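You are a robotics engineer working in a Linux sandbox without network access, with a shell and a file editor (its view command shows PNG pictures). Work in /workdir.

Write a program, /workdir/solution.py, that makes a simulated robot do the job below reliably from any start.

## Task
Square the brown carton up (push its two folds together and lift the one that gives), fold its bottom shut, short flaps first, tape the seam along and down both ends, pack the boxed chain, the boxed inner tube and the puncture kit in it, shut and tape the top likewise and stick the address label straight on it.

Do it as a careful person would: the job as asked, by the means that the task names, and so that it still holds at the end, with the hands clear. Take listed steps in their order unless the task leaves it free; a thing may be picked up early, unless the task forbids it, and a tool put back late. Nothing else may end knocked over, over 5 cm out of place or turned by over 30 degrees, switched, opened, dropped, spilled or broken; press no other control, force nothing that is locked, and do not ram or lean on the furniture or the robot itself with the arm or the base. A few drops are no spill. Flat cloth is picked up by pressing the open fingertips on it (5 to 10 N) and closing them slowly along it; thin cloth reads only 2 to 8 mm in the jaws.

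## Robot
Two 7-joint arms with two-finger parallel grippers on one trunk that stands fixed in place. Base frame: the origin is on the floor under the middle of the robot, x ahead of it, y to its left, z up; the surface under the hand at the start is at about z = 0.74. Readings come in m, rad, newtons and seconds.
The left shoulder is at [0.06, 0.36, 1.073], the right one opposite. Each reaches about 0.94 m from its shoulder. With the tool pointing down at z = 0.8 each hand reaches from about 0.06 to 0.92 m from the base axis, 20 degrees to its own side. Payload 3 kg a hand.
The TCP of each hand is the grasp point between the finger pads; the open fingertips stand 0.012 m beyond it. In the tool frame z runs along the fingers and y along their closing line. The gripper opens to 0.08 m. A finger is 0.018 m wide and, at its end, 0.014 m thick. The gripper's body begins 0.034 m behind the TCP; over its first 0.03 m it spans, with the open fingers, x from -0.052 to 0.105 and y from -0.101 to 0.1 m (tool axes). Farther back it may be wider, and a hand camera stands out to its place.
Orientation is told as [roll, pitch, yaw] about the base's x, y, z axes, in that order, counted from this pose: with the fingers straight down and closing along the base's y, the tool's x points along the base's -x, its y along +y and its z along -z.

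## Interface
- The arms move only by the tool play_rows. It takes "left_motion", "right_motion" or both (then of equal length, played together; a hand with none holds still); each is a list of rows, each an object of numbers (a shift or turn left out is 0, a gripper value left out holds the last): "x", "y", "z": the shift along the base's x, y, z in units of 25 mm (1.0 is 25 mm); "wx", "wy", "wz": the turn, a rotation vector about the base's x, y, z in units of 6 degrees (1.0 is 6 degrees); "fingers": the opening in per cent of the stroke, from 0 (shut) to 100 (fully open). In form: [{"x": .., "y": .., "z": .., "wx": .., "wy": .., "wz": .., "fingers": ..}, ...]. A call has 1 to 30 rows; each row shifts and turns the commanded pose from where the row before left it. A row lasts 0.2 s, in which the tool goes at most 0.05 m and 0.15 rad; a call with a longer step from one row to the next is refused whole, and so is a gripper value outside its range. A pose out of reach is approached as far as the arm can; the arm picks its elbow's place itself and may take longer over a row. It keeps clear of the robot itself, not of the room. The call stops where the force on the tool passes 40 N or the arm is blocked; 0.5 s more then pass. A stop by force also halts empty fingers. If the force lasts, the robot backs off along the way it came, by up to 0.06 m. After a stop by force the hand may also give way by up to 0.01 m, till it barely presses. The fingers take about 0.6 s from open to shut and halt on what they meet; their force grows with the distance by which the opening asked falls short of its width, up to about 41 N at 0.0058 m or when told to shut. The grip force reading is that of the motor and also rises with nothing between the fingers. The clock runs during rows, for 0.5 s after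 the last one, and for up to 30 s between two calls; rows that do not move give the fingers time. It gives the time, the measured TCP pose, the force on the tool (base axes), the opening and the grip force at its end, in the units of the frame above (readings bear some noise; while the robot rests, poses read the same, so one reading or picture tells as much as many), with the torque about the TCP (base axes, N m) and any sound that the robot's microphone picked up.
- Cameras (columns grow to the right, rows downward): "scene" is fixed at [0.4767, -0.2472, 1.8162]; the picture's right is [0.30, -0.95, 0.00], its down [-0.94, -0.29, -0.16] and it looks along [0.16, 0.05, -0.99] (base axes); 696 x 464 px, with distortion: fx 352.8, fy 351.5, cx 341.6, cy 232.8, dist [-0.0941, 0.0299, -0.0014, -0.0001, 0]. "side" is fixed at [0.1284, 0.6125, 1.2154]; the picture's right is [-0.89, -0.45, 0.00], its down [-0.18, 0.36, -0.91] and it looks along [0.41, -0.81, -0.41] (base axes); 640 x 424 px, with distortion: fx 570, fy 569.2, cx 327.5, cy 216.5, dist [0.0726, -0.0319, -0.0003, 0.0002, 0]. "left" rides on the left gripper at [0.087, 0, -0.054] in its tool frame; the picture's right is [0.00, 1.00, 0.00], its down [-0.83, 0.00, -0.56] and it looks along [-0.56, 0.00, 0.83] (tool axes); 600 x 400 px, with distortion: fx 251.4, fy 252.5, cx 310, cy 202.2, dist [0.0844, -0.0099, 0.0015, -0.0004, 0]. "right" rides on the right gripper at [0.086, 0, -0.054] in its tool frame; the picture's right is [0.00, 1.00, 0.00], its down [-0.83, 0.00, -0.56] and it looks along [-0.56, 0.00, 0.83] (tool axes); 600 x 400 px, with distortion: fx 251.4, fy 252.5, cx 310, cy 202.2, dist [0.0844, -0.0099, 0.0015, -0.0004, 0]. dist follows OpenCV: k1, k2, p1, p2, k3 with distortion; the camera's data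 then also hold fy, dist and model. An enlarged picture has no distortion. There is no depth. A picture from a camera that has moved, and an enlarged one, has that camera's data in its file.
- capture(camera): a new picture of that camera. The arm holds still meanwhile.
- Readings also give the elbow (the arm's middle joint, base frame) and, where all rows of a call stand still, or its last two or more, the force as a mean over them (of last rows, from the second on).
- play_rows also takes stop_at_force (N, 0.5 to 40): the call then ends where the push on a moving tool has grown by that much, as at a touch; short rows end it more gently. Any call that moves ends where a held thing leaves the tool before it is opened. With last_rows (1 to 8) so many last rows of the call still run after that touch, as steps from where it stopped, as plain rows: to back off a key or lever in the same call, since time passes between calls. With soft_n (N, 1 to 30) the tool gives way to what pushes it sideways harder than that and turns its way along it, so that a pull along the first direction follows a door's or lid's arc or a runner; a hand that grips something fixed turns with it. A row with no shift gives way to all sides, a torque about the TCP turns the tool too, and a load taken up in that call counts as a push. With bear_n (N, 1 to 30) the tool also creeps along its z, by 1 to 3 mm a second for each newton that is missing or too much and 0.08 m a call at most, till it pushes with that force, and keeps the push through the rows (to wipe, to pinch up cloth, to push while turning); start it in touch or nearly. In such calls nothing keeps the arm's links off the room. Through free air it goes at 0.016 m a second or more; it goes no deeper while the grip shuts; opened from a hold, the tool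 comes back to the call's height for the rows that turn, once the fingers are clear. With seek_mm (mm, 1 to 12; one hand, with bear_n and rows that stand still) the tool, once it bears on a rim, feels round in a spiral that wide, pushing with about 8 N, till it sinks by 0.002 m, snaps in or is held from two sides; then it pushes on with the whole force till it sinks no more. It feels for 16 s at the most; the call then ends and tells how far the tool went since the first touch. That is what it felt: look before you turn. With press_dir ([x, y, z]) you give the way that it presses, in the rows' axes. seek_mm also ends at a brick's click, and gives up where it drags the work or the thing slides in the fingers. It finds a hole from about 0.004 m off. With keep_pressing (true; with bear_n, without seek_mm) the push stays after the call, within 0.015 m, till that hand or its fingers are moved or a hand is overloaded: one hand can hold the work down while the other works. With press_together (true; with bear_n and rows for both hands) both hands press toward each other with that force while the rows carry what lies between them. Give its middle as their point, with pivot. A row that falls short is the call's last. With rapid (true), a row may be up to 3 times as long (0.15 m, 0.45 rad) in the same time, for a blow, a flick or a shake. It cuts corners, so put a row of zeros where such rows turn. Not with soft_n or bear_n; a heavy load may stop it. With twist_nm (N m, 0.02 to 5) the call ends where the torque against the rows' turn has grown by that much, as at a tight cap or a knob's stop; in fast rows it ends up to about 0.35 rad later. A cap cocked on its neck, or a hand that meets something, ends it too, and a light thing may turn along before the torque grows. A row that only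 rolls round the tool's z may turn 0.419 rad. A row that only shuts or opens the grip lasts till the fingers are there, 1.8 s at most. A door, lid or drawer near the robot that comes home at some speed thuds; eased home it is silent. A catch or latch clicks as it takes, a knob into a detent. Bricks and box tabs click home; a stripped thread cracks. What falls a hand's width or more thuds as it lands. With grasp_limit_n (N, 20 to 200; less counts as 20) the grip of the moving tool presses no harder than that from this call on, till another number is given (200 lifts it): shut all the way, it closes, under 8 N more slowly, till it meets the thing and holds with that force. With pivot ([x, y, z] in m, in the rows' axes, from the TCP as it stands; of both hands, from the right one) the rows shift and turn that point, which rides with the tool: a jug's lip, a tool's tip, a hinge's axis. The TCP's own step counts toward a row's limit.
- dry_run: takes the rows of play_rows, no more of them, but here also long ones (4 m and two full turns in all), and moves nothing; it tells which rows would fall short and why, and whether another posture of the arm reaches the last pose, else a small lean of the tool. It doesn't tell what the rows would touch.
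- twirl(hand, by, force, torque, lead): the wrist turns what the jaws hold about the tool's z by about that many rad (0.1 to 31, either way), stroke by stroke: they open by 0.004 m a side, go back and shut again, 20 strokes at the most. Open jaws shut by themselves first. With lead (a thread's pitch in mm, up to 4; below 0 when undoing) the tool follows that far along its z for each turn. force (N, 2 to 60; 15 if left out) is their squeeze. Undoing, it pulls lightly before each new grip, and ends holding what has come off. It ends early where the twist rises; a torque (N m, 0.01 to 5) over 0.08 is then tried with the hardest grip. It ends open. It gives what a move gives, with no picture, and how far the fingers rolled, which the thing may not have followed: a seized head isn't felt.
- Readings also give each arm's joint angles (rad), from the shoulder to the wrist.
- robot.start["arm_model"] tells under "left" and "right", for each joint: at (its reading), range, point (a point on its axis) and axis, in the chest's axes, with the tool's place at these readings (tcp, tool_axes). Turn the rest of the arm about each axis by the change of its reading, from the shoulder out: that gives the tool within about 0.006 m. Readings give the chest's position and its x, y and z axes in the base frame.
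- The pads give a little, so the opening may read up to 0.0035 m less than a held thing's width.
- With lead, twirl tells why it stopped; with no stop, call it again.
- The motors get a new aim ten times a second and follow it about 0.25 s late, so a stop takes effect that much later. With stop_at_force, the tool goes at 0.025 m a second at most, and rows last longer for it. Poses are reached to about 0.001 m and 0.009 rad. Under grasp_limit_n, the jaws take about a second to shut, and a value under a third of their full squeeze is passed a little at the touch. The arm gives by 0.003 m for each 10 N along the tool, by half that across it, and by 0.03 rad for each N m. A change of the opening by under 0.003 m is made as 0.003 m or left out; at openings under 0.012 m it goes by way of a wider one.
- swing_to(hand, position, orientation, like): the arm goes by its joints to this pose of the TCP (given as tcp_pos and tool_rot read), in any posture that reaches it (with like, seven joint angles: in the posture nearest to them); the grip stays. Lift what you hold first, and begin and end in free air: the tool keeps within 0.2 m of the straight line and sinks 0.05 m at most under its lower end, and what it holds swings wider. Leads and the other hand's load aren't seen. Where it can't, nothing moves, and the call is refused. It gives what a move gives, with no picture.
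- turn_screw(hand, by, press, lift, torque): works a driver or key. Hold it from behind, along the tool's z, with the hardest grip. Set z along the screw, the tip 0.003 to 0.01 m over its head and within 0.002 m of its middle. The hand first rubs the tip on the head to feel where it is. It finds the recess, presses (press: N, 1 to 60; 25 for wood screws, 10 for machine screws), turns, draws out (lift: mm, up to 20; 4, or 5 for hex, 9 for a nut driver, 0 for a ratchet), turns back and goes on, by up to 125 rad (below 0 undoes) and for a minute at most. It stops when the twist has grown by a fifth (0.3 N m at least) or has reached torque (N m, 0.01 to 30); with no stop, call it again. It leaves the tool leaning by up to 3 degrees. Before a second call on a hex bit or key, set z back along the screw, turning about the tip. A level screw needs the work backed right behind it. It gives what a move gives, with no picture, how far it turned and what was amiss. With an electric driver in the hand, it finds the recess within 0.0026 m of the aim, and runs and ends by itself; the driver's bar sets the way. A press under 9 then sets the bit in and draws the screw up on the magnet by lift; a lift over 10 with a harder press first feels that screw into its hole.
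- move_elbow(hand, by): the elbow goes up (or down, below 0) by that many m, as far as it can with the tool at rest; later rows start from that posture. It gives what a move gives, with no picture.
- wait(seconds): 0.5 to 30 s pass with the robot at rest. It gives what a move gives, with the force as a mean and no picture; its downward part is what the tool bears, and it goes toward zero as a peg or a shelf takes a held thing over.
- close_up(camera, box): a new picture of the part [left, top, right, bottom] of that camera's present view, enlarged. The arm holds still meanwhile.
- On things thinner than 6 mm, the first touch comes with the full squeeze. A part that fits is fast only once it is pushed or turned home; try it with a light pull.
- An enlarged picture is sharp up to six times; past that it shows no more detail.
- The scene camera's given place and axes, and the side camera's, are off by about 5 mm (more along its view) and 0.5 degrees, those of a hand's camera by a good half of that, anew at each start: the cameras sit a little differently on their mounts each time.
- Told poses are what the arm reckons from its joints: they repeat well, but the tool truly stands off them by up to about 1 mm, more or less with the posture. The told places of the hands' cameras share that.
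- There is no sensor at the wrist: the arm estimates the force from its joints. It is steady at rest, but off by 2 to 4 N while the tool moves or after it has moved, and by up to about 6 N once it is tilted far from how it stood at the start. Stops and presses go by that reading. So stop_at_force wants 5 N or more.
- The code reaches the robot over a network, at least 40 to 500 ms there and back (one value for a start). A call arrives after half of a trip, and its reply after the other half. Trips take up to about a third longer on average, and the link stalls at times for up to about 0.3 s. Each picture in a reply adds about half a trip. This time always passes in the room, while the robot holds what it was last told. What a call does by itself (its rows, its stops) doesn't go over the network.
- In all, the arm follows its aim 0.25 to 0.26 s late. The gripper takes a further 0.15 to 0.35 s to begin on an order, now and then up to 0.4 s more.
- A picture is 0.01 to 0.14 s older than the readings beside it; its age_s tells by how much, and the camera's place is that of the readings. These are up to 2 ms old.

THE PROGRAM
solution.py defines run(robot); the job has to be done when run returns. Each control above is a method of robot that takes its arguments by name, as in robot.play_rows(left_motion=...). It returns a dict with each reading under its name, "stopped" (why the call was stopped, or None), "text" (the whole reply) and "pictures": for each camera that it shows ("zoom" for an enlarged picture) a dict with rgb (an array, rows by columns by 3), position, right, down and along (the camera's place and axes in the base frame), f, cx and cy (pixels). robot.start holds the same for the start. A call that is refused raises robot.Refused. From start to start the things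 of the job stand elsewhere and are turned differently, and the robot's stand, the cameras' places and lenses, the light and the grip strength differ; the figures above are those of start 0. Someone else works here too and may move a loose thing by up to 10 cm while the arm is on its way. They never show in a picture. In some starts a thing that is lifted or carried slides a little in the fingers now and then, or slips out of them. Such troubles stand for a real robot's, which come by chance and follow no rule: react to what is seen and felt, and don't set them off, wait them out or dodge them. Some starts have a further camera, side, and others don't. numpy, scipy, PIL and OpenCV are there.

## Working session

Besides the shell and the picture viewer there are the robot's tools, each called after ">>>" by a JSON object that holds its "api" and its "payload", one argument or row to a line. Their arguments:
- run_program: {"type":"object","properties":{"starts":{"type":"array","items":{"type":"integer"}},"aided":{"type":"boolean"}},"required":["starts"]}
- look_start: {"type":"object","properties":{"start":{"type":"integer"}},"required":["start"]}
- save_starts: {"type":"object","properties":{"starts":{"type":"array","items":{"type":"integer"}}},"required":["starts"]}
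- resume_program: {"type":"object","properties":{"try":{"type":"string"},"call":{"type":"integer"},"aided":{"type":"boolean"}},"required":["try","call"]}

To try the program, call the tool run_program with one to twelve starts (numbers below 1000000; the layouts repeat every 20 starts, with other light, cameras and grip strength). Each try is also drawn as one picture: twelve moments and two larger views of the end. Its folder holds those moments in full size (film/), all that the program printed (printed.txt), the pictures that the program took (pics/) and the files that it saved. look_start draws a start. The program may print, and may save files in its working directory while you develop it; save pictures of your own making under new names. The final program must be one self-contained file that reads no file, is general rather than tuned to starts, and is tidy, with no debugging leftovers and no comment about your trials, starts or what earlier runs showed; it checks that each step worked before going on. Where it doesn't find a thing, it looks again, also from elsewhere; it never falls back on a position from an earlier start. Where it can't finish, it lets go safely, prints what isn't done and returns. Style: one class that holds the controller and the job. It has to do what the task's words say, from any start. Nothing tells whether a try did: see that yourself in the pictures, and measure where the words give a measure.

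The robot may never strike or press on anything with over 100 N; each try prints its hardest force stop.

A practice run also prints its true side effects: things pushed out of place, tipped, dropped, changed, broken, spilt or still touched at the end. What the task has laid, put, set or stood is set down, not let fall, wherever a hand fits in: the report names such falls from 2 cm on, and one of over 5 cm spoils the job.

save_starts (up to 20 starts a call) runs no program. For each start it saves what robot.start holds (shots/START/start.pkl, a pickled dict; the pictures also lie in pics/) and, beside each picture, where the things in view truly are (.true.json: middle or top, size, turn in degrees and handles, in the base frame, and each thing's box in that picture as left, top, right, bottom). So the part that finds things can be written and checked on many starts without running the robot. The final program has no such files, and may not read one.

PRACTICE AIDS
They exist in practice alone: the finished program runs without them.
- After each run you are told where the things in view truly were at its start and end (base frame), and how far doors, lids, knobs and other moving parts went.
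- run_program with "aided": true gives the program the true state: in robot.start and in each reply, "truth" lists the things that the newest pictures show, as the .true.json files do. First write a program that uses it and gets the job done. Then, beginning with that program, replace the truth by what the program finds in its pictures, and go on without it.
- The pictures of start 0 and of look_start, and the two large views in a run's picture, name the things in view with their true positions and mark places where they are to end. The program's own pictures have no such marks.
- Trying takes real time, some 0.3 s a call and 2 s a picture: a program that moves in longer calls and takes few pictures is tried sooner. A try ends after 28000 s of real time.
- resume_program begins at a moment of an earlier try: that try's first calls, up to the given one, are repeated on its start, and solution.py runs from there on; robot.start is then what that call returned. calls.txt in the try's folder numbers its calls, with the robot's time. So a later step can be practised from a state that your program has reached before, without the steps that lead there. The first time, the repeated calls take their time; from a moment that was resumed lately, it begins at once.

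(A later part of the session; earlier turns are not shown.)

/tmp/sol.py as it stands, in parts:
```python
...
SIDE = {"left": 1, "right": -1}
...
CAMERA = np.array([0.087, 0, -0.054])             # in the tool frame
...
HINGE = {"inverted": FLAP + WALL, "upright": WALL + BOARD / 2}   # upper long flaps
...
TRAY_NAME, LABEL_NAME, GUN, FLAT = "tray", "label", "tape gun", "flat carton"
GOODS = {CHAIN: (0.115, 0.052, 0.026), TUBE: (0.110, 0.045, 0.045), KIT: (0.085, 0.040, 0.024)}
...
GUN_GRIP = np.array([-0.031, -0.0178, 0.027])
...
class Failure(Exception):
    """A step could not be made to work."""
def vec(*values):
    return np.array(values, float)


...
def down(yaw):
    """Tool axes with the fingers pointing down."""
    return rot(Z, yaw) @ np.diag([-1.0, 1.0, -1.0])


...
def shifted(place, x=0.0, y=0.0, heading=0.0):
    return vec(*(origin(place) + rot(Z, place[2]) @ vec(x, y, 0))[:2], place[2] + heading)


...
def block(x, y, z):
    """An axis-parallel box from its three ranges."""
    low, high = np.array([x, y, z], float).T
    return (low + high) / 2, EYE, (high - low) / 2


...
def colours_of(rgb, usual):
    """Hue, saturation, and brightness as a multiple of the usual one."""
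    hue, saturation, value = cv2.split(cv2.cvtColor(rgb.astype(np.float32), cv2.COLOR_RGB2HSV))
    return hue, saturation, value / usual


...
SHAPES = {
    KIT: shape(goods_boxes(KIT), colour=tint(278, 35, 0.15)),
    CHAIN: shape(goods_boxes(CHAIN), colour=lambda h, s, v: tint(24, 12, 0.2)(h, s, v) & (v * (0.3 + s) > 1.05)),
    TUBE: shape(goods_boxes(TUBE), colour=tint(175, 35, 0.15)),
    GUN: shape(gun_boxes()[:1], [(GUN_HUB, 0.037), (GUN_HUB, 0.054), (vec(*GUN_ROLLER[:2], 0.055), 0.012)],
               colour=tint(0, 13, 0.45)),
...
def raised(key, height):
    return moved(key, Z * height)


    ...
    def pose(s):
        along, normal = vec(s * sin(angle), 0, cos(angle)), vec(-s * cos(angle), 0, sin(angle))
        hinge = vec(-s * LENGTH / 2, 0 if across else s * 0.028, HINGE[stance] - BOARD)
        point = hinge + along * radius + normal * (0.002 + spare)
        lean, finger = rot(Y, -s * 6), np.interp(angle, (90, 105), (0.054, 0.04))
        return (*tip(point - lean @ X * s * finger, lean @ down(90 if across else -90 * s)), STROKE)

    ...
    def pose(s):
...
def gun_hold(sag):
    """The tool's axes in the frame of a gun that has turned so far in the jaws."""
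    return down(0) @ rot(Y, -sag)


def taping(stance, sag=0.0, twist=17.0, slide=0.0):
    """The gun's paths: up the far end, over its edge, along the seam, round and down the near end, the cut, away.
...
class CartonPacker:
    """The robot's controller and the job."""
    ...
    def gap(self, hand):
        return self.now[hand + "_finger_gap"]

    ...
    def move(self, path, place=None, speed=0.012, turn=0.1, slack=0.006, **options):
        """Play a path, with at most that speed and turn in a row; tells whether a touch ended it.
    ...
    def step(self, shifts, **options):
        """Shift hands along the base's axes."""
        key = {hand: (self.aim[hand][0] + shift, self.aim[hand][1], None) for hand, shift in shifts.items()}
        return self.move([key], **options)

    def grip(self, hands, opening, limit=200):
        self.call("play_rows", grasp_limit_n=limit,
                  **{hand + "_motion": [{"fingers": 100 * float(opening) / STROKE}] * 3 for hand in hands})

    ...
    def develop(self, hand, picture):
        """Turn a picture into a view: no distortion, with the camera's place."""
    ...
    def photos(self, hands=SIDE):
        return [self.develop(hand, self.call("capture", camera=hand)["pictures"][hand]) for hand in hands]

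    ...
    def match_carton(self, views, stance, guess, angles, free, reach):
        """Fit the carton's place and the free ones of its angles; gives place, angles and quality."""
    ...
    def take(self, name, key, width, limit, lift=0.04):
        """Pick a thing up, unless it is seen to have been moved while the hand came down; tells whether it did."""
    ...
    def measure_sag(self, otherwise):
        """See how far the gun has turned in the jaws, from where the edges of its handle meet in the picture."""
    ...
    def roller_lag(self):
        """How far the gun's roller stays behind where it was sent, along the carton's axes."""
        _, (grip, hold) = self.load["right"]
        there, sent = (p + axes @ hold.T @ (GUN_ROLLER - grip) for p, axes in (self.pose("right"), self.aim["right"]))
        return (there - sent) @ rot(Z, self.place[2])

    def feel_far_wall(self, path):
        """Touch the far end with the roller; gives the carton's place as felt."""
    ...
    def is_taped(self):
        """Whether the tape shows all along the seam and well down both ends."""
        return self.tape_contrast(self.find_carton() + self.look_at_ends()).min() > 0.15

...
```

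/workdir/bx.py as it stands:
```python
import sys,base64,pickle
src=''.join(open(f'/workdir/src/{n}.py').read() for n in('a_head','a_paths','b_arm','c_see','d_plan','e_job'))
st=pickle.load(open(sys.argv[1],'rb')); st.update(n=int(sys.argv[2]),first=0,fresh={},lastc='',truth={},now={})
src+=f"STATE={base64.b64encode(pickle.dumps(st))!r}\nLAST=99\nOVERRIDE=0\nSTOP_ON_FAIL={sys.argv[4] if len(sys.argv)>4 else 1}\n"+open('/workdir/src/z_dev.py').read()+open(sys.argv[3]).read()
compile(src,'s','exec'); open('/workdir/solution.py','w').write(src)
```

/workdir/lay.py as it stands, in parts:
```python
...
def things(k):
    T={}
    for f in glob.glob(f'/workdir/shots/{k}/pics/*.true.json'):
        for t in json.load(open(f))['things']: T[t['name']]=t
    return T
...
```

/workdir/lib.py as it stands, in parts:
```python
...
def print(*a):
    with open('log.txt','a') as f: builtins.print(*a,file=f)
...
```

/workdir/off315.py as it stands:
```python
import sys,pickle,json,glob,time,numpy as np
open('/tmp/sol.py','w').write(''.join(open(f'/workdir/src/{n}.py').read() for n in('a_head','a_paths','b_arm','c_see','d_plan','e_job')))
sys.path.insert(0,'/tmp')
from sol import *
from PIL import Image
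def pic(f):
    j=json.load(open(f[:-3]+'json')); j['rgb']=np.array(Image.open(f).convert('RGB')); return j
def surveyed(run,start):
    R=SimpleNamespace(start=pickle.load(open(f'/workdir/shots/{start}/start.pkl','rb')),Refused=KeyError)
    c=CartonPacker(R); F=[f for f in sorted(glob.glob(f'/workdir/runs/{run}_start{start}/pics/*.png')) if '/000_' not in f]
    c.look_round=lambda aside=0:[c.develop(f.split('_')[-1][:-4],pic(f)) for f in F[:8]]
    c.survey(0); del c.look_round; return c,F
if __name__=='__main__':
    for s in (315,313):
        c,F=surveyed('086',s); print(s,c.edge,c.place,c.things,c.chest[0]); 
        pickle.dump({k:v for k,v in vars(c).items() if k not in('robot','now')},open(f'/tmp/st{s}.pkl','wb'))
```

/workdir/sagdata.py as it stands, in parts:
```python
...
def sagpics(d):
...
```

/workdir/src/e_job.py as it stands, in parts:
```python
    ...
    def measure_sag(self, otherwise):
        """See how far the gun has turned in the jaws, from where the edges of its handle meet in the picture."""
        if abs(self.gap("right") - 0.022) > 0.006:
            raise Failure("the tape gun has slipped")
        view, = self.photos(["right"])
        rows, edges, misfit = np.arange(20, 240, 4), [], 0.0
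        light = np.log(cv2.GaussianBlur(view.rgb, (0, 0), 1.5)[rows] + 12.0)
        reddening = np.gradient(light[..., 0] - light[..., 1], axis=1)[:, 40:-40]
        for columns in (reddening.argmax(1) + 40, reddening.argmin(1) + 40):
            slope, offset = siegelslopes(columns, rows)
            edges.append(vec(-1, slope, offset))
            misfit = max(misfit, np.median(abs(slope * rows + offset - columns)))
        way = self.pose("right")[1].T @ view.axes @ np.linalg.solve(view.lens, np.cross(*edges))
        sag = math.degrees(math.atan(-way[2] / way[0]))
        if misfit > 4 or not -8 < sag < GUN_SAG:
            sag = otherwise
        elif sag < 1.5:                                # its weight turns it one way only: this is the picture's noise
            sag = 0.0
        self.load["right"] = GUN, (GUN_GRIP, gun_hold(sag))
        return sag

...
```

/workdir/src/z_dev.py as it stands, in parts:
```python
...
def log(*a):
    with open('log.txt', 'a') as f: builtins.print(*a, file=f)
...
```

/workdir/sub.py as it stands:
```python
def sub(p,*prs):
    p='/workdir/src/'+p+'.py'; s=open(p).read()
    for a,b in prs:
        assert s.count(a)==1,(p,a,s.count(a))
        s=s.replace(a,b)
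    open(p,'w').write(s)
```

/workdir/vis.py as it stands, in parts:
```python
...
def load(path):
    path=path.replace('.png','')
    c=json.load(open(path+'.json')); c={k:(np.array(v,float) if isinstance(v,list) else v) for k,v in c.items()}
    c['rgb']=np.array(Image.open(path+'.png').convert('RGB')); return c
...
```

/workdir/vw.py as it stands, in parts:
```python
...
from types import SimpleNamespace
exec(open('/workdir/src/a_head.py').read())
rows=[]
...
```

View /workdir/v/a.png

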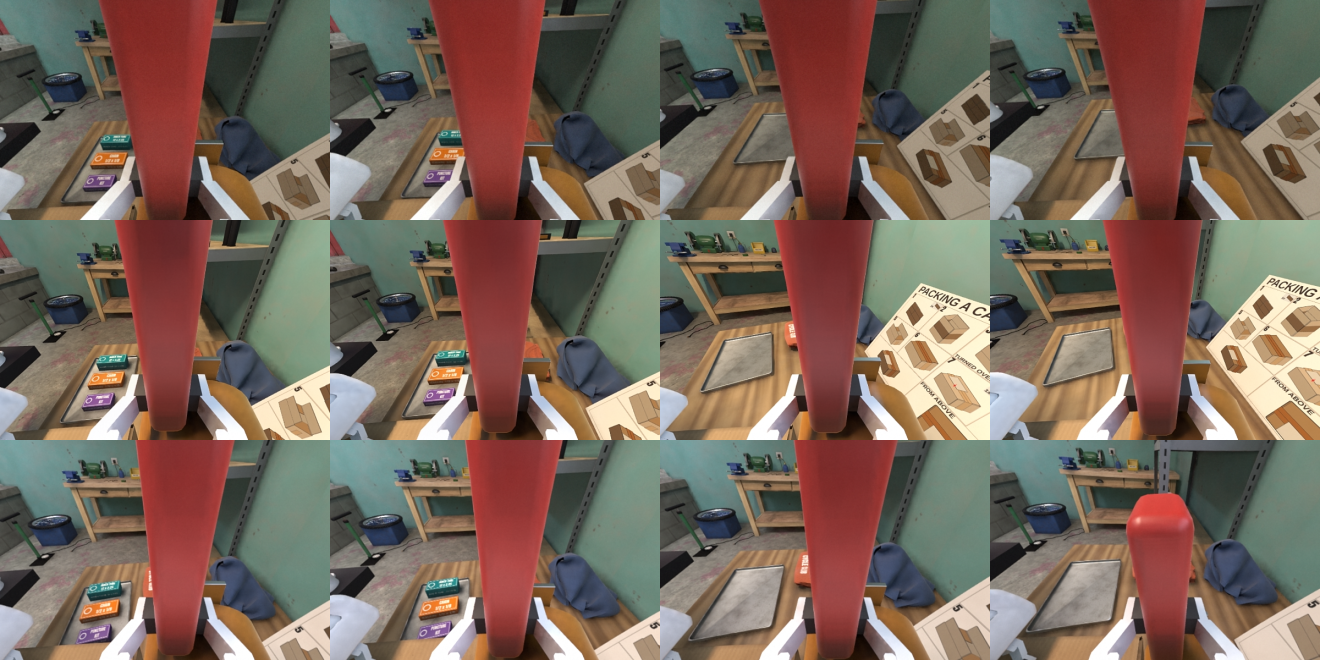

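```bash
cd /workdir; cat > p2.py <<'E'
from sub import sub
sub('a_head',('''GUN_SAG = 16 ''','''GUN_BUTT = -0.152                                 # the free end of its handle
GUN_SAG = 16 '''),('block((-0.152, -0.022), (-0.0288','block((GUN_BUTT, -0.022), (-0.0288'))
sub('e_job',('''    def measure_sag(self, otherwise):
        """See how far the gun has turned in the jaws, from where the edges of its handle meet in the picture."""
        if abs(self.gap("right") - 0.022) > 0.006:
            raise Failure("the tape gun has slipped")
        view, = self.photos(["right"])
        rows, edges, misfit = np.arange(20, 240, 4), [], 0.0
''','''    def measure_slide(self, view):
        """How far the gun has slid through the jaws, if the end of its handle has come into the picture; else 0."""
        red = SHAPES[GUN].colour(*colours_of(view.rgb[:260, 210:410], 1))
        row = np.argmax(np.convolve(red.sum(1) > 50, np.ones(20), "valid") == 20)
        if row < 12:
            return 0.0
        way = self.pose("right")[1].T @ view.axes @ np.linalg.solve(view.lens, vec(310, row, 1))
        end = min(CAMERA[0] + (depth - CAMERA[2]) * way[0] / way[2] for depth in (-0.015, 0.011))
        return GUN_GRIP[0] - GUN_BUTT - end

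    def measure_hold(self, otherwise):
        """See how far the gun has turned in the jaws, from where the edges of its handle meet, and how far slid."""
        if abs(self.gap("right") - 0.022) > 0.006:
            raise Failure("the tape gun has slipped")
        view, = self.photos(["right"])
        slide = self.measure_slide(view)
        rows, edges, misfit = np.arange(170 if slide else 20, 240, 4), [], 0.0
'''),
('''        self.load["right"] = GUN, (GUN_GRIP, gun_hold(sag))
        return sag
''','''        self.load["right"] = GUN, (GUN_GRIP - X * slide, gun_hold(sag))
        return sag, slide
'''),
('''        _, (grip, hold) = self.load["right"]
''','''        _, (grip, hold) = self.load["right"]
'''),
('''    def run_tape(self, attempt):
''','''    def start_tape(self, twist):
        """Press the tape on up the far end and set the roller on the top; gives the place as felt, sag and slide."""
        sag, slipped = self.measure_hold(GUN_SAG)
        place = self.feel_far_wall(taping(self.stance, sag, twist, slipped).far_end)
        self.move(taping(self.stance, sag, twist, slipped).rise[:1], place, 0.005, 0.06)
        for _ in range(3):
            slide = slipped + 0.0004 * (twist - 3)
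            self.move(taping(self.stance, sag, twist, slipped).rise[1:], place, 0.005, 0.06)
            place = shifted(place, -0.002)
            self.move(taping(self.stance, sag, twist, slide).corner, place, 0.005, 0.06)
            sag, slipped = self.measure_hold(sag)
            if slipped < slide + 0.008:
                break
        self.move(taping(self.stance, sag, twist, slide).landing, place, 0.005, 0.06)
        if slipped:
            return place, self.retake_gun(place, sag, 0.006), 0.006
        return place, sag, slide + np.clip(self.roller_lag()[2] - 0.004, -0.005, 0.01)

    def retake_gun(self, place, sag, slide):
        """With the roller standing on the carton, let the jaws down the handle and grip again; gives the new sag."""
        self.grip(["right"], 0.026)
        self.move([raised(taping(self.stance, sag, slide=slide).landing[-1], 0.004)], place, 0.008)
        self.grip(["right"], 0, GUN_SQUEEZE)
        sag, slipped = self.measure_hold(sag)
        if slipped:
            raise Failure("the tape gun has slipped")
        return sag

    def run_tape(self, attempt):
'''),
('''        sag = self.measure_sag(GUN_SAG)
        twist = np.interp(self.now["right_gripper_force"], (16, 20, 30), (22, 17, 8)) + 2 * attempt
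        slide = 0.0004 * (twist - 3)
        place = self.feel_far_wall(taping(stance, sag).far_end)
        self.move(taping(stance, sag, twist).rise, place, 0.005, 0.06)
        place = shifted(place, -0.002)
        self.move(taping(stance, sag, twist, slide).corner, place, 0.005, 0.06)
        sag = self.measure_sag(sag)
        self.move(taping(stance, sag, twist, slide).landing, place, 0.005, 0.06)
        slide += np.clip(self.roller_lag()[2] - 0.004, -0.005, 0.01)

        paths''','''        twist = np.interp(self.now["right_gripper_force"], (16, 20, 30), (22, 17, 8)) + 2 * attempt
        place, sag, slide = self.start_tape(twist)
        paths'''),
('self.take(GUN, grasp, 0.023, 30, lift)','self.take(GUN, grasp, 0.023, GUN_SQUEEZE, lift)'))
sub('a_head',('''GUN_SAG = 16 ''','''GUN_SQUEEZE = 30                                  # newtons; its handle must be able to wedge the jaws apart
GUN_SAG = 16 '''))
sub('z_dev',('''    def measure_sag(self, o):
        h = CartonPacker.measure_sag(self, o); log('   sag', round(h, 1),''','''    def measure_hold(self, o):
        h = CartonPacker.measure_hold(self, o); log('   sag', np.round(h, 3),'''))
E
python3 p2.py; cat > o6.py <<'E'
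from off315 import *
F=pickle.load(open('/tmp/sagpics.pkl','rb'))
c=CartonPacker.__new__(CartonPacker); c.mount={'right':np.zeros(6)}
c.gap=lambda h:0.022
res=[]
for f in F:
    j=pic(f); A=np.column_stack([j[k] for k in ('right','down','along')]); T=A@np.array([[0,1,0],[-0.83,0,-0.56],[-0.56,0,0.83]])
    c.pose=lambda h:(np.zeros(3),T)
    v=c.develop('right',j); c.photos=lambda h:[v]; c.load={}
    red = SHAPES[GUN].colour(*colours_of(v.rgb[:260, 210:410], 1)).sum(1)
    s=c.measure_hold(99); res.append(red[:32].min())
    if s[1] or red[:32].min()<100: print(f,s,red[:40:4])
print(np.sort(res)[:12])
E
python3 o6.py
```

```text
runs/082_start300/pics/130_right.png (0.0, 0.0) [  0   0 108 156 156 156 155 155 154 153]
runs/082_start300/pics/135_right.png (0.0, 0.0) [  0   0 108 159 158 158 157 157 156 154]
runs/082_start300/pics/267_right.png (0.0, 0.0) [  0   0 108 154 153 152 150 150 150 149]
runs/082_start300/pics/273_right.png (0.0, 0.0) [  0   0 108 158 158 158 157 157 155 154]
runs/082_start300/pics/467_right.png (1.628805595655005, 0.0) [  0   0 107 156 154 153 152 151 150 150]
runs/082_start300/pics/472_right.png (2.5926769295856045, 0.0) [  0   0 108 159 159 158 158 158 156 156]
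runs/082_start301/pics/140_right.png (0.0, 0.0) [  0   0 108 157 157 156 155 154 152 151]
runs/082_start301/pics/145_right.png (0.0, 0.0) [  0   0 108 160 158 157 156 153 153 151]
runs/082_start301/pics/344_right.png (1.8034279630953078, 0.0) [  0   0 108 155 155 153 152 151 150 150]
runs/082_start301/pics/349_right.png (3.9017854124745948, 0.0) [  0   0 107 174 172 172 170 170 168 166]
runs/082_start302/pics/173_right.png (0.0, 0.0) [  0   0 108 167 165 164 164 163 163 163]
runs/082_start302/pics/179_right.png (0.0, 0.0) [  0   0 108 163 163 163 162 162 162 162]
runs/082_start302/pics/369_right.png (0.0, 0.0) [  0   0 108 166 165 165 165 164 164 163]
runs/082_start302/pics/374_right.png (0.0, 0.0) [  0   0 108 165 164 164 164 163 162 162]
runs/082_start303/pics/156_right.png (0.0, 0.0) [  0   0 108 181 181 180 179 178 177 177]
runs/082_start303/pics/161_right.png (0.0, 0.0) [  0   0 107 178 177 176 176 175 175 174]
runs/082_start303/pics/356_right.png (0.0, 0.0) [  0   0 108 180 180 179 178 178 177 178]
runs/082_start303/pics/361_right.png (0.0, 0.0) [  0   0 108 178 178 177 179 178 177 176]
runs/082_start304/pics/134_right.png (0.0, 0.0) [  0   0 108 175 174 174 173 173 172 172]
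runs/082_start304/pics/139_right.png (4.200329370237211, 0.0) [  0   0 108 195 194 193 193 192 191 190]
runs/082_start304/pics/346_right.png (0.0, 0.0) [  0   0 108 174 174 173 172 172 171 171]
runs/082_start304/pics/351_right.png (4.641759642219666, 0.0) [  0   0 108 187 186 185 185 184 186 184]
runs/082_start305/pics/134_right.png (1.6110793454647887, 0.0) [  0   0 108 159 159 159 158 158 158 157]
runs/082_start305/pics/139_right.png (0.0, 0.0) [  0   0 108 159 159 158 158 157 157 157]
runs/082_start305/pics/339_right.png (1.5054708535432504, 0.0) [  0   0 108 161 161 160 160 159 159 159]
runs/082_start305/pics/344_right.png (0.0, 0.0) [  0   0 108 164 163 163 162 162 162 161]
runs/082_start306/pics/138_right.png (0.0, 0.0) [  0   0 107 160 158 157 156 155 154 152]
runs/082_start306/pics/144_right.png (2.0241417024231683, 0.0) [  0   0 107 163 162 162 163 161 160 161]
runs/082_start306/pics/355_right.png (3.0392299513634633, 0.0) [  0   0 108 153 153 151 150 149 148 147]
runs/082_start306/pics/360_right.png (4.330895326381562, 0.0) [  0   0 107 161 160 160 159 158 158 158]
runs/082_start307/pics/137_right.png (0.0, 0.0) [  0   0 107 153 151 151 149 148 147 146]
runs/082_start307/pics/143_right.png (0.0, 0.0) [  0   0 108 152 151 150 148 146 147 145]
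runs/082_start307/pics/383_right.png (0.0, 0.0) [  0   0 108 155 154 153 152 150 150 148]
runs/082_start307/pics/389_right.png (1.9801522771807716, 0.0) [  0   0 108 162 161 159 157 156 155 155]
runs/082_start308/pics/115_right.png (0.0, 0.0) [  0   0 108 170 169 167 166 164 164 162]
runs/082_start308/pics/120_right.png (3.638749617434299, 0.0) [  0   0 107 200 199 198 197 196 195 195]
runs/082_start308/pics/315_right.png (0.0, 0.0) [  0   0 107 171 171 169 168 167 165 165]
runs/082_start308/pics/320_right.png (0.0, 0.0) [  0   0 108 175 174 173 171 171 169 168]
runs/082_start309/pics/146_right.png (0.0, 0.0) [  0   0 108 166 166 165 165 164 164 163]
runs/082_start309/pics/151_right.png (0.0, 0.0) [  0   0 107 163 163 162 162 161 161 161]
runs/082_start309/pics/350_right.png (0.0, 0.0) [  0   0 108 166 165 165 164 164 164 162]
runs/082_start309/pics/355_right.png (0.0, 0.0) [  0   0 108 165 164 164 164 163 162 162]
runs/086_start310/pics/191_right.png (0.0, 0.0) [  0   0 108 165 163 163 161 160 159 158]
runs/086_start310/pics/196_right.png (0.0, 0.0) [  0   0 108 163 162 160 159 157 157 154]
runs/086_start310/pics/388_right.png (0.0, 0.0) [  0   0 108 166 165 163 161 160 160 158]
runs/086_start310/pics/393_right.png (2.6335378163960352, 0.0) [  0   0 106 175 173 172 173 170 168 166]
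runs/086_start311/pics/145_right.png (1.856459682052185, 0.0) [  0   0 107 176 175 173 172 171 170 168]
runs/086_start311/pics/150_right.png (3.6106838444904517, 0.0) [  0   0 107 188 188 187 186 185 186 184]
runs/086_start311/pics/345_right.png (0.0, 0.0) [  0   0 108 177 176 174 173 171 171 170]
runs/086_start311/pics/350_right.png (4.510306768717898, 0.0) [  0   0 108 194 193 192 192 191 191 190]
runs/086_start312/pics/144_right.png (0.0, 0.0) [  0   0 108 174 173 173 172 172 171 171]
runs/086_start312/pics/149_right.png (0.0, 0.0) [  0   0 108 176 175 174 174 173 173 172]
runs/086_start312/pics/369_right.png (0.0, 0.0) [  0   0 108 178 178 177 176 176 176 175]
runs/086_start312/pics/374_right.png (0.0, 0.0) [  0   0 106 182 181 181 182 180 179 178]
runs/086_start313/pics/126_right.png (0.0, 0.0) [  0   0 108 195 194 193 193 192 191 191]
runs/086_start313/pics/131_right.png (0.0, 0.0) [  0   0 108 197 196 195 195 194 193 192]
runs/086_start314/pics/146_right.png (0.0, 0.0) [  0   0 108 185 184 183 181 180 178 177]
runs/086_start314/pics/151_right.png (0.0, 0.0) [  0   0 108 180 180 178 176 175 173 172]
runs/086_start314/pics/357_right.png (0.0, 0.0) [  0   0 108 179 179 177 175 174 173 173]
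runs/086_start314/pics/363_right.png (0.0, 0.0) [  0   0 108 181 179 179 178 177 175 173]
runs/086_start315/pics/123_right.png (0.0, 0.0) [  0   0 108 186 184 183 182 181 179 178]
runs/086_start315/pics/128_right.png (0.0, 0.0) [  0   0 108 181 181 179 178 176 175 174]
runs/086_start316/pics/134_right.png (0.0, 0.0) [  0   0 108 167 165 165 163 163 161 160]
runs/086_start316/pics/139_right.png (1.9704800264812694, 0.0) [  0   0 108 180 179 178 178 177 173 174]
runs/086_start316/pics/336_right.png (0.0, 0.0) [  0   0 108 169 167 167 165 164 163 163]
runs/086_start316/pics/341_right.png (0.0, 0.0) [  0   0 106 172 170 170 169 166 166 164]
runs/086_start317/pics/141_right.png (0.0, 0.0) [  0   0 103 151 150 150 150 149 149 148]
runs/086_start317/pics/146_right.png (0.0, 0.0) [  0   0 101 149 148 148 148 148 147 147]
runs/086_start317/pics/371_right.png (2.3023976997819537, 0.0) [  0   0 103 151 150 150 150 149 149 148]
runs/086_start317/pics/376_right.png (3.5992394774826315, 0.0) [  0   0 103 151 150 150 149 149 148 148]
runs/086_start317/pics/444_right.png (2.392710977896138, 0.0) [  0   0 102 149 149 149 148 148 147 146]
runs/086_start317/pics/449_right.png (3.126090976436584, 0.0) [  0   0 101 149 148 148 148 148 147 147]
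runs/086_start318/pics/154_right.png (0.0, 0.0) [  0   0 107 160 159 158 156 156 154 153]
runs/086_start318/pics/160_right.png (0.0, 0.0) [  0   0 107 164 162 160 160 158 158 156]
runs/086_start318/pics/368_right.png (0.0, 0.0) [  0   0 107 144 141 140 139 138 137 136]
runs/086_start318/pics/374_right.png (0.0, 0.0) [  0   0 107 144 143 142 141 140 139 138]
runs/086_start319/pics/162_right.png (2.995860010145885, 0.0) [  0   0 108 191 190 187 187 185 184 182]
runs/086_start319/pics/168_right.png (2.8369669092734506, 0.0) [  0   0 108 194 193 191 189 188 187 185]
runs/086_start319/pics/361_right.png (1.5808642904931762, 0.0) [  0   0 108 177 176 175 173 172 172 171]
runs/086_start319/pics/366_right.png (2.041316860535924, 0.0) [  0   0 107 182 180 179 180 178 176 174]
runs/094_start410/pics/150_right.png (0.0, 0.0) [  0   0 108 168 166 166 164 163 161 161]
runs/094_start410/pics/156_right.png (0.0, 0.0) [  0   0 108 169 168 167 165 165 164 163]
runs/094_start410/pics/350_right.png (0.0, 0.0) [  0   0 108 170 169 167 166 165 164 163]
runs/094_start410/pics/355_right.png (1.6994589446112374, 0.0) [  0   0 108 170 169 167 167 165 164 163]
runs/094_start411/pics/141_right.png (0.0, 0.0) [  0   0 108 154 154 153 151 151 150 150]
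runs/094_start411/pics/147_right.png (0.0, 0.0) [  0   0 108 152 152 150 150 148 146 146]
runs/094_start411/pics/339_right.png (0.0, 0.0) [  0   0 108 149 149 147 146 145 143 143]
runs/094_start411/pics/344_right.png (0.0, 0.0) [  0   0 108 151 150 149 148 147 146 145]
runs/094_start412/pics/146_right.png (0.0, 0.0) [  0   0 108 160 158 157 156 154 154 152]
runs/094_start412/pics/152_right.png (0.0, 0.0) [  0   0 108 159 157 156 155 154 152 152]
runs/094_start412/pics/363_right.png (0.0, 0.0) [  0   0 108 156 154 152 150 150 148 148]
runs/094_start412/pics/368_right.png (0.0, 0.0) [  0   0 108 156 155 154 153 151 151 150]
runs/094_start413/pics/127_right.png (0.0, 0.0) [  0   0 107 175 174 173 172 170 169 168]
runs/094_start413/pics/132_right.png (1.8206702220722555, 0.0) [  0   0 108 175 173 172 170 169 167 167]
runs/094_start413/pics/328_right.png (0.0, 0.0) [  0   0 108 183 182 182 180 179 178 176]
runs/094_start413/pics/333_right.png (0.0, 0.0) [  0   0 108 183 182 181 181 180 179 179]
runs/094_start414/pics/145_right.png (0.0, 0.0) [  0   0 108 159 159 158 158 158 157 157]
runs/094_start414/pics/150_right.png (0.0, 0.0) [  0   0 108 160 160 159 159 158 158 158]
runs/094_start414/pics/375_right.png (0.0, 0.0) [  0   0 107 162 162 161 161 161 160 160]
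runs/094_start414/pics/381_right.png (0.0, np.float64(0.04755236682121583)) [0 0 0 0 0 0 0 0 0 0]
runs/094_start415/pics/124_right.png (0.0, 0.0) [  0   0 108 146 146 144 144 143 142 139]
runs/094_start415/pics/129_right.png (1.8454936192404665, 0.0) [  0   0 108 146 145 144 143 141 140 139]
runs/094_start416/pics/127_right.png (0.0, 0.0) [  0   0 108 172 172 171 171 171 170 169]
runs/094_start416/pics/133_right.png (0.0, 0.0) [  0   0 108 174 173 172 172 171 171 170]
runs/094_start416/pics/366_right.png (0.0, 0.0) [  0   0 106 176 173 173 173 172 172 171]
runs/094_start416/pics/371_right.png (1.6553535414914544, 0.0) [  0   0 108 185 184 183 185 183 182 181]
runs/094_start417/pics/139_right.png (0.0, 0.0) [  0   0 108 185 184 184 183 183 182 181]
runs/094_start417/pics/144_right.png (1.9535935131272628, 0.0) [  0   0 108 187 186 185 185 184 184 183]
runs/094_start417/pics/351_right.png (0.0, 0.0) [  0   0 108 187 187 186 185 185 184 183]
runs/094_start417/pics/356_right.png (3.2016667327007435, 0.0) [  0   0 107 200 200 200 200 200 200 200]
runs/094_start419/pics/129_right.png (0.0, 0.0) [  0   0 108 173 172 171 169 167 167 165]
runs/094_start419/pics/134_right.png (0.0, 0.0) [  0   0 108 172 172 170 168 166 167 166]
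runs/094_start419/pics/357_right.png (0.0, 0.0) [  0   0 107 171 170 169 167 166 166 164]
runs/094_start419/pics/362_right.png (1.5377228506507878, 0.0) [  0   0 108 176 176 174 174 172 172 170]
runs/096_start418/pics/144_right.png (99, 0.0) [0 0 0 0 0 0 0 0 1 5]
[0 0 0 0 0 0 0 0 0 0 0 0]
```

```bash
cd /workdir; cat > p3.py <<'E'
from sub import sub
sub('e_job',('if row < 12:','if row < 24:'),
('''        self.move(taping(self.stance, sag, twist, slipped).rise[:1], place, 0.005, 0.06)
        for _ in range(3):
            slide = slipped + 0.0004 * (twist - 3)
            self.move(taping(self.stance, sag, twist, slipped).rise[1:], place, 0.005, 0.06)
''','''        for first_key in (0, 1, 1):
            slide = slipped + 0.0004 * (twist - 3)
            self.move(taping(self.stance, sag, twist, slipped).rise[first_key:], place, 0.005, 0.06)
'''))
E
python3 p3.py; cat > x4.py <<'E'

def experiment(d):
    d.aim={h:d.pose(h) for h in SIDE}; d.stepno=5
    d.load={'right':(GUN,(GUN_GRIP,down(0)))}
    top=HINGE[d.stance]+.002
    d.make_room=lambda *a:None
    real_travel,real_move=d.travel,d.move
    def take_gun(lift):
        d.travel,d.move=real_travel,real_move
        d.step({'right':Z*0.04})
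    d.take_gun=take_gun; d.travel=d.move=lambda *a,**k:None
    elbow=d.lift_elbow
    def lift_elbow(h):
        elbow(h)
        if SIMULATE:
            d.step({'right':Z*(-top-0.04+0.012)},speed=0.02); d.grip(['right'],0.026); d.step({'right':Z*0.047}); d.grip(['right'],0,30); d.step({'right':Z*(top+0.04-0.012)},speed=0.02)
    d.lift_elbow=lift_elbow
    d.run_tape(0)
    log(d.is_taped())
SIMULATE=1
E
python3 bx.py /tmp/st418.pkl 111 x4.py
cat > o7.py <<'E'
from off315 import *
c,F=surveyed('094',414); print(c.edge,c.place,c.things,c.chest[0])
c.stance='upright'; c.angles=vec(88,88,37,37,0)
for n in GOODS: del c.things[n]
L=[f for f in F if int(f.split('/')[-1][:3])<375]; L=[f for f in L if 'left' in f][-1:]; L.append(F[F.index(L[0])+1]); print(L)
v=[c.develop(f.split('_')[-1][:-4],pic(f)) for f in L]
for x in v: x.robot=[]
r=[c.match_carton(v,'upright',vec(0.6,y,-15),c.angles,(2,3),0.13) for y in (-0.05,-0.18)]; print(r)
c.place,c.angles,q=max(r,key=lambda t:t[2])
pickle.dump({k:v for k,v in vars(c).items() if k not in('robot','now')},open('/tmp/st414.pkl','wb'))
E
nohup python3 o7.py > /tmp/o7.txt 2>&1 &
```

```text
(no output)
```

>>> {"api": "resume_program", "payload": {
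  "try": "094_start418",
  "call": 111,
  "aided": true
}}

```text
start 418: the program ran to its end; ended at 318 s after 20 calls; force stops 0; side effects: parcel back bottom is still touched; parcel front bottom is still touched; parcel gun is still touched; picture: runs/101_start418/film.png
truly, at the start (base frame, m): brown carton middle [0.52, -0.026, 0.742], turned -85.0 degrees; boxed chain middle [0.491, 0.268, 0.757], turned 9.0 degrees; brown carton inside top [0.48, -0.029, 0.818], turned -85.0 degrees; boxed inner tube middle [0.479, 0.347, 0.766], turned 9.0 degrees; puncture kit middle [0.503, 0.189, 0.756], turned 9.0 degrees; address label middle [0.715, -0.259, 0.815], turned -114.0 degrees; brown carton back top flap middle [0.616, -0.168, 0.751], turned to 0.0 degrees (shut 90.0, open 0.0); brown carton back wall middle [0.533, -0.175, 0.751], turned to 178.0 degrees (shut 90.0, open 0.0); brown carton right top flap middle [0.615, -0.203, 0.744], turned to -0.0 degrees (shut 90.0, open 0.0); brown carton right wall middle [0.536, -0.21, 0.744], turned to 2.0 degrees (shut 90.0, open 0.0); order tray middle [0.491, 0.268, 0.747], turned -81.0 degrees; brown carton back bottom flap middle [0.449, -0.182, 0.751], turned to 0.0 degrees (shut 90.0, open 0.0); brown carton front top flap middle [0.603, -0.019, 0.742], turned to 0.0 degrees (shut 90.0, open 0.0); brown carton right bottom flap middle [0.456, -0.217, 0.744], turned to -0.0 degrees (shut 90.0, open 0.0); brown carton left top flap middle [0.596, 0.016, 0.748], turned to 0.0 degrees (shut 90.0, open 0.0); brown carton left wall middle [0.517, 0.009, 0.748], turned to 2.0 degrees (shut 90.0, open 0.0)
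truly, at the end (base frame, m): brown carton middle [0.592, 0.061, 0.861], turned 170.0 degrees; boxed chain middle [0.491, 0.268, 0.757], turned 9.0 degrees; brown carton inside top [0.578, -0.014, 0.901], turned 170.0 degrees; boxed inner tube middle [0.479, 0.347, 0.766], turned 9.0 degrees; puncture kit middle [0.503, 0.189, 0.756], turned 9.0 degrees; address label middle [0.715, -0.259, 0.815], turned -114.0 degrees; brown carton right bottom flap middle [0.502, -0.002, 0.903], turned to 90.5 degrees (shut 90.0, open 0.0); brown carton back bottom flap middle [0.564, -0.051, 0.907], turned to 90.3 degrees (shut 90.0, open 0.0); brown carton front bottom flap middle [0.585, 0.024, 0.907], turned to 90.3 degrees (shut 90.0, open 0.0); brown carton right wall middle [0.465, 0.007, 0.861], turned to 87.4 degrees (shut 90.0, open 0.0); red tape gun middle [0.691, -0.077, 1.032], turned -140.0 degrees; brown carton back wall middle [0.557, -0.088, 0.861], turned to 92.6 degrees (shut 90.0, open 0.0); brown carton left bottom flap middle [0.647, -0.026, 0.903], turned to 90.0 degrees (shut 90.0, open 0.0); brown carton right top flap middle [0.465, 0.007, 0.781], turned to 0.0 degrees (shut 90.0, open 0.0); brown carton back top flap middle [0.558, -0.087, 0.778], turned to 1.7 degrees (shut 90.0, open 0.0); brown carton front top flap middle [0.592, 0.062, 0.778], turned to -0.3 degrees (shut 90.0, open 0.0)
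truly, parts that move: brown carton back top flap turns from 90 (shut) to 0 (open) degrees: 0 at the start, 0 to 1.7 on the way, 1.7 at the end; brown carton back wall turns from 90 (shut) to 0 (open) degrees: 178 at the start, 92.6 to 178 on the way, 92.6 at the end; brown carton right top flap turns from 90 (shut) to 0 (open) degrees: -0 at the start, -0 to -0 on the way, 0 at the end; brown carton right wall turns from 90 (shut) to 0 (open) degrees: 2 at the start, 2 to 87.4 on the way, 87.4 at the end; brown carton back bottom flap turns from 90 (shut) to 0 (open) degrees: 0 at the start, 0 to 90.3 on the way, 90.3 at the end; brown carton front top flap turns from 90 (shut) to 0 (open) degrees: 0 at the start, -0.3 to 0.6 on the way, -0.3 at the end; brown carton right bottom flap turns from 90 (shut) to 0 (open) degrees: -0 at the start, -0 to 90.6 on the way, 90.5 at the end; brown carton left top flap turns from 90 (shut) to 0 (open) degrees: 0 at the start, 0 to 7.6 on the way, 7.6 at the end
```

```bash
cd /workdir; cat /tmp/o7.txt; cat runs/101_start418/log.txt | cut -c1-200
```

```text
0.39400000000000024 [ 0.572      -0.172       3.53200194] {'puncture kit': array([0.56003989, 0.12890277, 4.66795234]), 'boxed inner tube': array([0.54723474, 0.28914185, 3.94541899]), 'boxed chain': array([0.55363731, 0.20902231, 4.30668567]), 'tray': array([0.55423731, 0.20912231, 4.30668567]), 'tape gun': array([  0.54249651,  -0.51371519, -98.61661242]), 'label': array([ 0.74369403, -0.30321187, -8.47114372])} [ 0.000e+00 -1.000e-04  1.073e+00]
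['/workdir/runs/094_start414/pics/357_left.png', '/workdir/runs/094_start414/pics/359_right.png']
[(array([ 0.6322    , -0.0635    , -3.02013407]), array([88.        , 88.        , 46.21428571, 34.85714286,  0.        ]), np.float64(0.3132021297861128)), (array([ 0.6322    , -0.0637    , -3.02013407]), array([88.        , 88.        , 46.21428571, 34.85714286,  0.        ]), np.float64(0.31187555652474147))]
   SLIDE 119 tape gun [-32.3  17.2  -2.2  22. ] -> [-85.1   9.9  -4.   26.4] yaw 169.0 tilt 90
   sag [16.     0.055] true 90 grip 21.9
   gun 123 [138 -49] p0 tw0 F[-2. -5.] L11 
   gun 124 [122 -48] p-1 tw0 F[-0. -6.] L10 
   lag [ 5.  -2.1  0.1] [0.1, 1.9, -6.1]
   SLIDE 125 tape gun [-85.1   9.9  -4.   26.4] -> [-82.3  37.   -2.3  26.4] yaw -105.0 tilt 75
   gun 125 [115   1] p3 tw12 F[ 2. -4.] L11 
   gun 126 [105  18] p0 tw0 F[-2. -6.] L10 
   sag [16.     0.062] true 78 grip 21.9
   gun 128 [97 12] p1 tw0 F[-1. -5.] L11 
   gun 129 [39 18] p18 tw-18 F[-1. -1.] L10 
   SLIDE 130 tape gun [-82.3  37.   -2.3  26.4] -> [-81.6  -6.  -22.8  29.5] yaw -140.0 tilt 69
   gun 130 [27  8] p21 tw-20 F[3. 5.] L10 
   gun 131 [30  5] p19 tw-18 F[1. 4.] L10 
Traceback (most recent call last):
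  File "solution.py", line 1958, in run
    try: experiment(d) if 'experiment' in globals() else d.run()
         ~~~~~~~~~~^^^
  File "solution.py", line 1979, in experiment
    d.run_tape(0)
    ~~~~~~~~~~^^^
  File "solution.py", line 1562, in run_tape
    place, sag, slide = self.start_tape(twist)
                        ~~~~~~~~~~~~~~~^^^^^^^
  File "solution.py", line 1532, in start_tape
    return place, self.retake_gun(place, sag, 0.006), 0.006
                  ~~~~~~~~~~~~~~~^^^^^^^^^^^^^^^^^^^
  File "solution.py", line 1540, in retake_gun
    sag, slipped = self.measure_hold(sag)
                   ~~~~~~~~~~~~~~~~~^^^^^
  File "solution.py", line 1918, in measure_hold
    h = CartonPacker.measure_hold(self, o); log('   sag', np.round(h, 3), 'true', self.truth.get('red tape gun', {}).get('tilt'), 'grip', self.now['right_gripper_force']); return h
  File "solution.py", line 1472, in measure_hold
    raise Failure("the tape gun has slipped")
<run_path>.Failure: the tape gun has slipped

END call 131 t317 real 118
```

```bash
cd /workdir; cat > p4.py <<'E'
from sub import sub
s=open('src/e_job.py').read()
a=s.index('    def retake_gun('); b=s.index('    def run_tape(')
open('src/e_job.py','w').write(s[:a]+s[b:])
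sub('e_job',('''        if slipped:
            return place, self.retake_gun(place, sag, 0.006), 0.006
''',''),
('''        slide = self.measure_slide(view)
        rows, edges, misfit = np.arange(170 if slide else 20, 240, 4), [], 0.0
''','''        slide = self.measure_slide(view)
        rows, edges, misfit = np.arange(20, 240, 4), [], 0.0
'''),
('''        if misfit > 4 or not -8 < sag < GUN_SAG:
            sag = otherwise
''','''        if slide:                                      # a gun that has slid hangs straight down
            sag = 0.0
        elif misfit > 4 or not -8 < sag < GUN_SAG:
            sag = otherwise
'''),
('GUN_SQUEEZE, lift','30, lift'))
s=open('src/a_head.py').read(); import re
open('src/a_head.py','w').write(re.sub(r'GUN_SQUEEZE.*\n','',s))
E
python3 p4.py; python3 bx.py /tmp/st418.pkl 111 x4.py
```

```text
(no output)
```

>>> {"api": "resume_program", "payload": {
  "try": "094_start418",
  "call": 111,
  "aided": true
}}

```text
start 418: the program ran to its end; ended at 282 s after 2 calls; force stops 0; side effects: parcel back bottom is still touched; parcel front bottom is still touched; picture: runs/102_start418/film.png
truly, at the start (base frame, m): brown carton middle [0.52, -0.026, 0.742], turned -85.0 degrees; boxed chain middle [0.491, 0.268, 0.757], turned 9.0 degrees; brown carton inside top [0.48, -0.029, 0.818], turned -85.0 degrees; boxed inner tube middle [0.479, 0.347, 0.766], turned 9.0 degrees; puncture kit middle [0.503, 0.189, 0.756], turned 9.0 degrees; address label middle [0.715, -0.259, 0.815], turned -114.0 degrees; brown carton back top flap middle [0.616, -0.168, 0.751], turned to 0.0 degrees (shut 90.0, open 0.0); brown carton back wall middle [0.533, -0.175, 0.751], turned to 178.0 degrees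 (shut 90.0, open 0.0); brown carton right top flap middle [0.615, -0.203, 0.744], turned to -0.0 degrees (shut 90.0, open 0.0); brown carton right wall middle [0.536, -0.21, 0.744], turned to 2.0 degrees (shut 90.0, open 0.0); order tray middle [0.491, 0.268, 0.747], turned -81.0 degrees; brown carton back bottom flap middle [0.449, -0.182, 0.751], turned to 0.0 degrees (shut 90.0, open 0.0); brown carton front top flap middle [0.603, -0.019, 0.742], turned to 0.0 degrees (shut 90.0, open 0.0); brown carton right bottom flap middle [0.456, -0.217, 0.744], turned to -0.0 degrees (shut 90.0, open 0.0); brown carton left top flap middle [0.596, 0.016, 0.748], turned to 0.0 degrees (shut 90.0, open 0.0); brown carton left wall middle [0.517, 0.009, 0.748], turned to 2.0 degrees (shut 90.0, open 0.0)
truly, at the end (base frame, m): boxed chain middle [0.491, 0.268, 0.757], turned 9.0 degrees; brown carton inside top [0.578, -0.013, 0.901], turned 170.0 degrees; boxed inner tube middle [0.479, 0.347, 0.766], turned 9.0 degrees; puncture kit middle [0.503, 0.189, 0.756], turned 9.0 degrees; address label middle [0.715, -0.259, 0.815], turned -114.0 degrees; brown carton right bottom flap middle [0.502, -0.001, 0.903], turned to 90.6 degrees (shut 90.0, open 0.0); brown carton back bottom flap middle [0.565, -0.05, 0.91], turned to 85.9 degrees (shut 90.0, open 0.0); brown carton front bottom flap middle [0.585, 0.025, 0.91], turned to 86.3 degrees (shut 90.0, open 0.0); brown carton right wall middle [0.465, 0.007, 0.861], turned to 87.4 degrees (shut 90.0, open 0.0); brown carton back wall middle [0.558, -0.088, 0.861], turned to 92.6 degrees (shut 90.0, open 0.0); brown carton left bottom flap middle [0.648, -0.024, 0.903], turned to 90.0 degrees (shut 90.0, open 0.0); brown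 carton right top flap middle [0.465, 0.008, 0.781], turned to 0.0 degrees (shut 90.0, open 0.0); brown carton back top flap middle [0.558, -0.087, 0.778], turned to 1.1 degrees (shut 90.0, open 0.0); brown carton front top flap middle [0.592, 0.062, 0.778], turned to 0.3 degrees (shut 90.0, open 0.0); brown carton left wall middle [0.685, -0.033, 0.861], turned to 87.4 degrees (shut 90.0, open 0.0); red tape gun middle [0.448, -0.467, 0.769], turned -100.0 degrees
truly, parts that move: brown carton back top flap turns from 90 (shut) to 0 (open) degrees: 0 at the start, 0 to 1.1 on the way, 1.1 at the end; brown carton back wall turns from 90 (shut) to 0 (open) degrees: 178 at the start, 92.6 to 178 on the way, 92.6 at the end; brown carton right top flap turns from 90 (shut) to 0 (open) degrees: -0 at the start, -0 to -0 on the way, 0 at the end; brown carton right wall turns from 90 (shut) to 0 (open) degrees: 2 at the start, 2 to 87.4 on the way, 87.4 at the end; brown carton back bottom flap turns from 90 (shut) to 0 (open) degrees: 0 at the start, 0 to 90.1 on the way, 85.9 at the end; brown carton front top flap turns from 90 (shut) to 0 (open) degrees: 0 at the start, 0 to 0.6 on the way, 0.3 at the end; brown carton right bottom flap turns from 90 (shut) to 0 (open) degrees: -0 at the start, -0 to 90.6 on the way, 90.6 at the end; brown carton left top flap turns from 90 (shut) to 0 (open) degrees: 0 at the start, 0 to 0 on the way, 0 at the end
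```

```bash
cd /workdir; cat runs/102_start418/log.txt | cut -c1-160
```

```text
   ~moved red tape gun [0.472, -0.516, 0.809] y-104.0 -> [0.448, -0.467, 0.769] y-100.0 t0 call 113
   stop call 113 travel: stopped in row 8 (right hand): the held thing left the tool; the commanded pose is now the measured one
   text 113 travel: heard: thud
Traceback (most recent call last):
  File "solution.py", line 1947, in run
    try: experiment(d) if 'experiment' in globals() else d.run()
         ~~~~~~~~~~^^^
  File "solution.py", line 1968, in experiment
    d.run_tape(0)
    ~~~~~~~~~~^^^
  File "solution.py", line 1547, in run_tape
    self.travel(taping(stance).far_end[0], self.place, top + 0.02, 0.025)
    ~~~~~~~~~~~^^^^^^^^^^^^^^^^^^^^^^^^^^^^^^^^^^^^^^^^^^^^^^^^^^^^^^^^^^
  File "solution.py", line 691, in travel
    self.move(path, speed=speed, turn=0.14, slack=0.1)
    ~~~~~~~~~^^^^^^^^^^^^^^^^^^^^^^^^^^^^^^^^^^^^^^^^^
  File "solution.py", line 627, in move
    raise Failure(reply["stopped"])
<run_path>.Failure: stopped in row 8 (right hand): the held thing left the tool; the commanded pose is now the measured one

END call 113 t282 real 9
```

>>> {"api": "resume_program", "payload": {
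  "try": "094_start418",
  "call": 111,
  "aided": true
}}

```text
start 418: the program ran to its end; ended at 381 s after 47 calls; force stops 0; side effects: none; picture: runs/103_start418/film.png
truly, at the start (base frame, m): brown carton middle [0.52, -0.026, 0.742], turned -85.0 degrees; boxed chain middle [0.491, 0.268, 0.757], turned 9.0 degrees; brown carton inside top [0.48, -0.029, 0.818], turned -85.0 degrees; boxed inner tube middle [0.479, 0.347, 0.766], turned 9.0 degrees; puncture kit middle [0.503, 0.189, 0.756], turned 9.0 degrees; address label middle [0.715, -0.259, 0.815], turned -114.0 degrees; brown carton back top flap middle [0.616, -0.168, 0.751], turned to 0.0 degrees (shut 90.0, open 0.0); brown carton back wall middle [0.533, -0.175, 0.751], turned to 178.0 degrees (shut 90.0, open 0.0); brown carton right top flap middle [0.615, -0.203, 0.744], turned to -0.0 degrees (shut 90.0, open 0.0); brown carton right wall middle [0.536, -0.21, 0.744], turned to 2.0 degrees (shut 90.0, open 0.0); order tray middle [0.491, 0.268, 0.747], turned -81.0 degrees; brown carton back bottom flap middle [0.449, -0.182, 0.751], turned to 0.0 degrees (shut 90.0, open 0.0); brown carton front top flap middle [0.603, -0.019, 0.742], turned to 0.0 degrees (shut 90.0, open 0.0); brown carton right bottom flap middle [0.456, -0.217, 0.744], turned to -0.0 degrees (shut 90.0, open 0.0); brown carton left top flap middle [0.596, 0.016, 0.748], turned to 0.0 degrees (shut 90.0, open 0.0); brown carton left wall middle [0.517, 0.009, 0.748], turned to 2.0 degrees (shut 90.0, open 0.0)
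truly, at the end (base frame, m): brown carton middle [0.593, 0.063, 0.861], turned 170.0 degrees; boxed chain middle [0.491, 0.268, 0.757], turned 9.0 degrees; brown carton inside top [0.579, -0.013, 0.901], turned 170.0 degrees; boxed inner tube middle [0.479, 0.347, 0.766], turned 9.0 degrees; puncture kit middle [0.503, 0.189, 0.756], turned 9.0 degrees; address label middle [0.715, -0.259, 0.815], turned -114.0 degrees; brown carton left bottom flap middle [0.649, -0.024, 0.903], turned to 90.0 degrees (shut 90.0, open 0.0); brown carton left wall middle [0.686, -0.032, 0.861], turned to 87.4 degrees (shut 90.0, open 0.0); brown carton back bottom flap middle [0.566, -0.049, 0.907], turned to 90.2 degrees (shut 90.0, open 0.0); brown carton right bottom flap middle [0.503, 0.0, 0.903], turned to 90.5 degrees (shut 90.0, open 0.0); brown carton front bottom flap middle [0.586, 0.025, 0.907], turned to 90.3 degrees (shut 90.0, open 0.0); brown carton right wall middle [0.466, 0.008, 0.861], turned to 87.4 degrees (shut 90.0, open 0.0); brown carton back wall middle [0.559, -0.087, 0.861], turned to 92.6 degrees (shut 90.0, open 0.0); brown carton left top flap middle [0.685, -0.032, 0.782], turned to 1.3 degrees (shut 90.0, open 0.0); brown carton back top flap middle [0.559, -0.087, 0.778], turned to 0.8 degrees (shut 90.0, open 0.0); brown carton right top flap middle [0.466, 0.008, 0.782], turned to 0.0 degrees (shut 90.0, open 0.0)
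truly, parts that move: brown carton back top flap turns from 90 (shut) to 0 (open) degrees: 0 at the start, 0 to 1.1 on the way, 0.8 at the end; brown carton back wall turns from 90 (shut) to 0 (open) degrees: 178 at the start, 92.6 to 178 on the way, 92.6 at the end; brown carton right top flap turns from 90 (shut) to 0 (open) degrees: -0 at the start, -0 to -0 on the way, 0 at the end; brown carton right wall turns from 90 (shut) to 0 (open) degrees: 2 at the start, 2 to 87.4 on the way, 87.4 at the end; brown carton back bottom flap turns from 90 (shut) to 0 (open) degrees: 0 at the start, 0 to 90.3 on the way, 90.2 at the end; brown carton front top flap turns from 90 (shut) to 0 (open) degrees: 0 at the start, 0 to 0.8 on the way, 0.7 at the end; brown carton right bottom flap turns from 90 (shut) to 0 (open) degrees: -0 at the start, -0 to 90.6 on the way, 90.5 at the end; brown carton left top flap turns from 90 (shut) to 0 (open) degrees: 0 at the start, 0 to 6.5 on the way, 1.3 at the end
```

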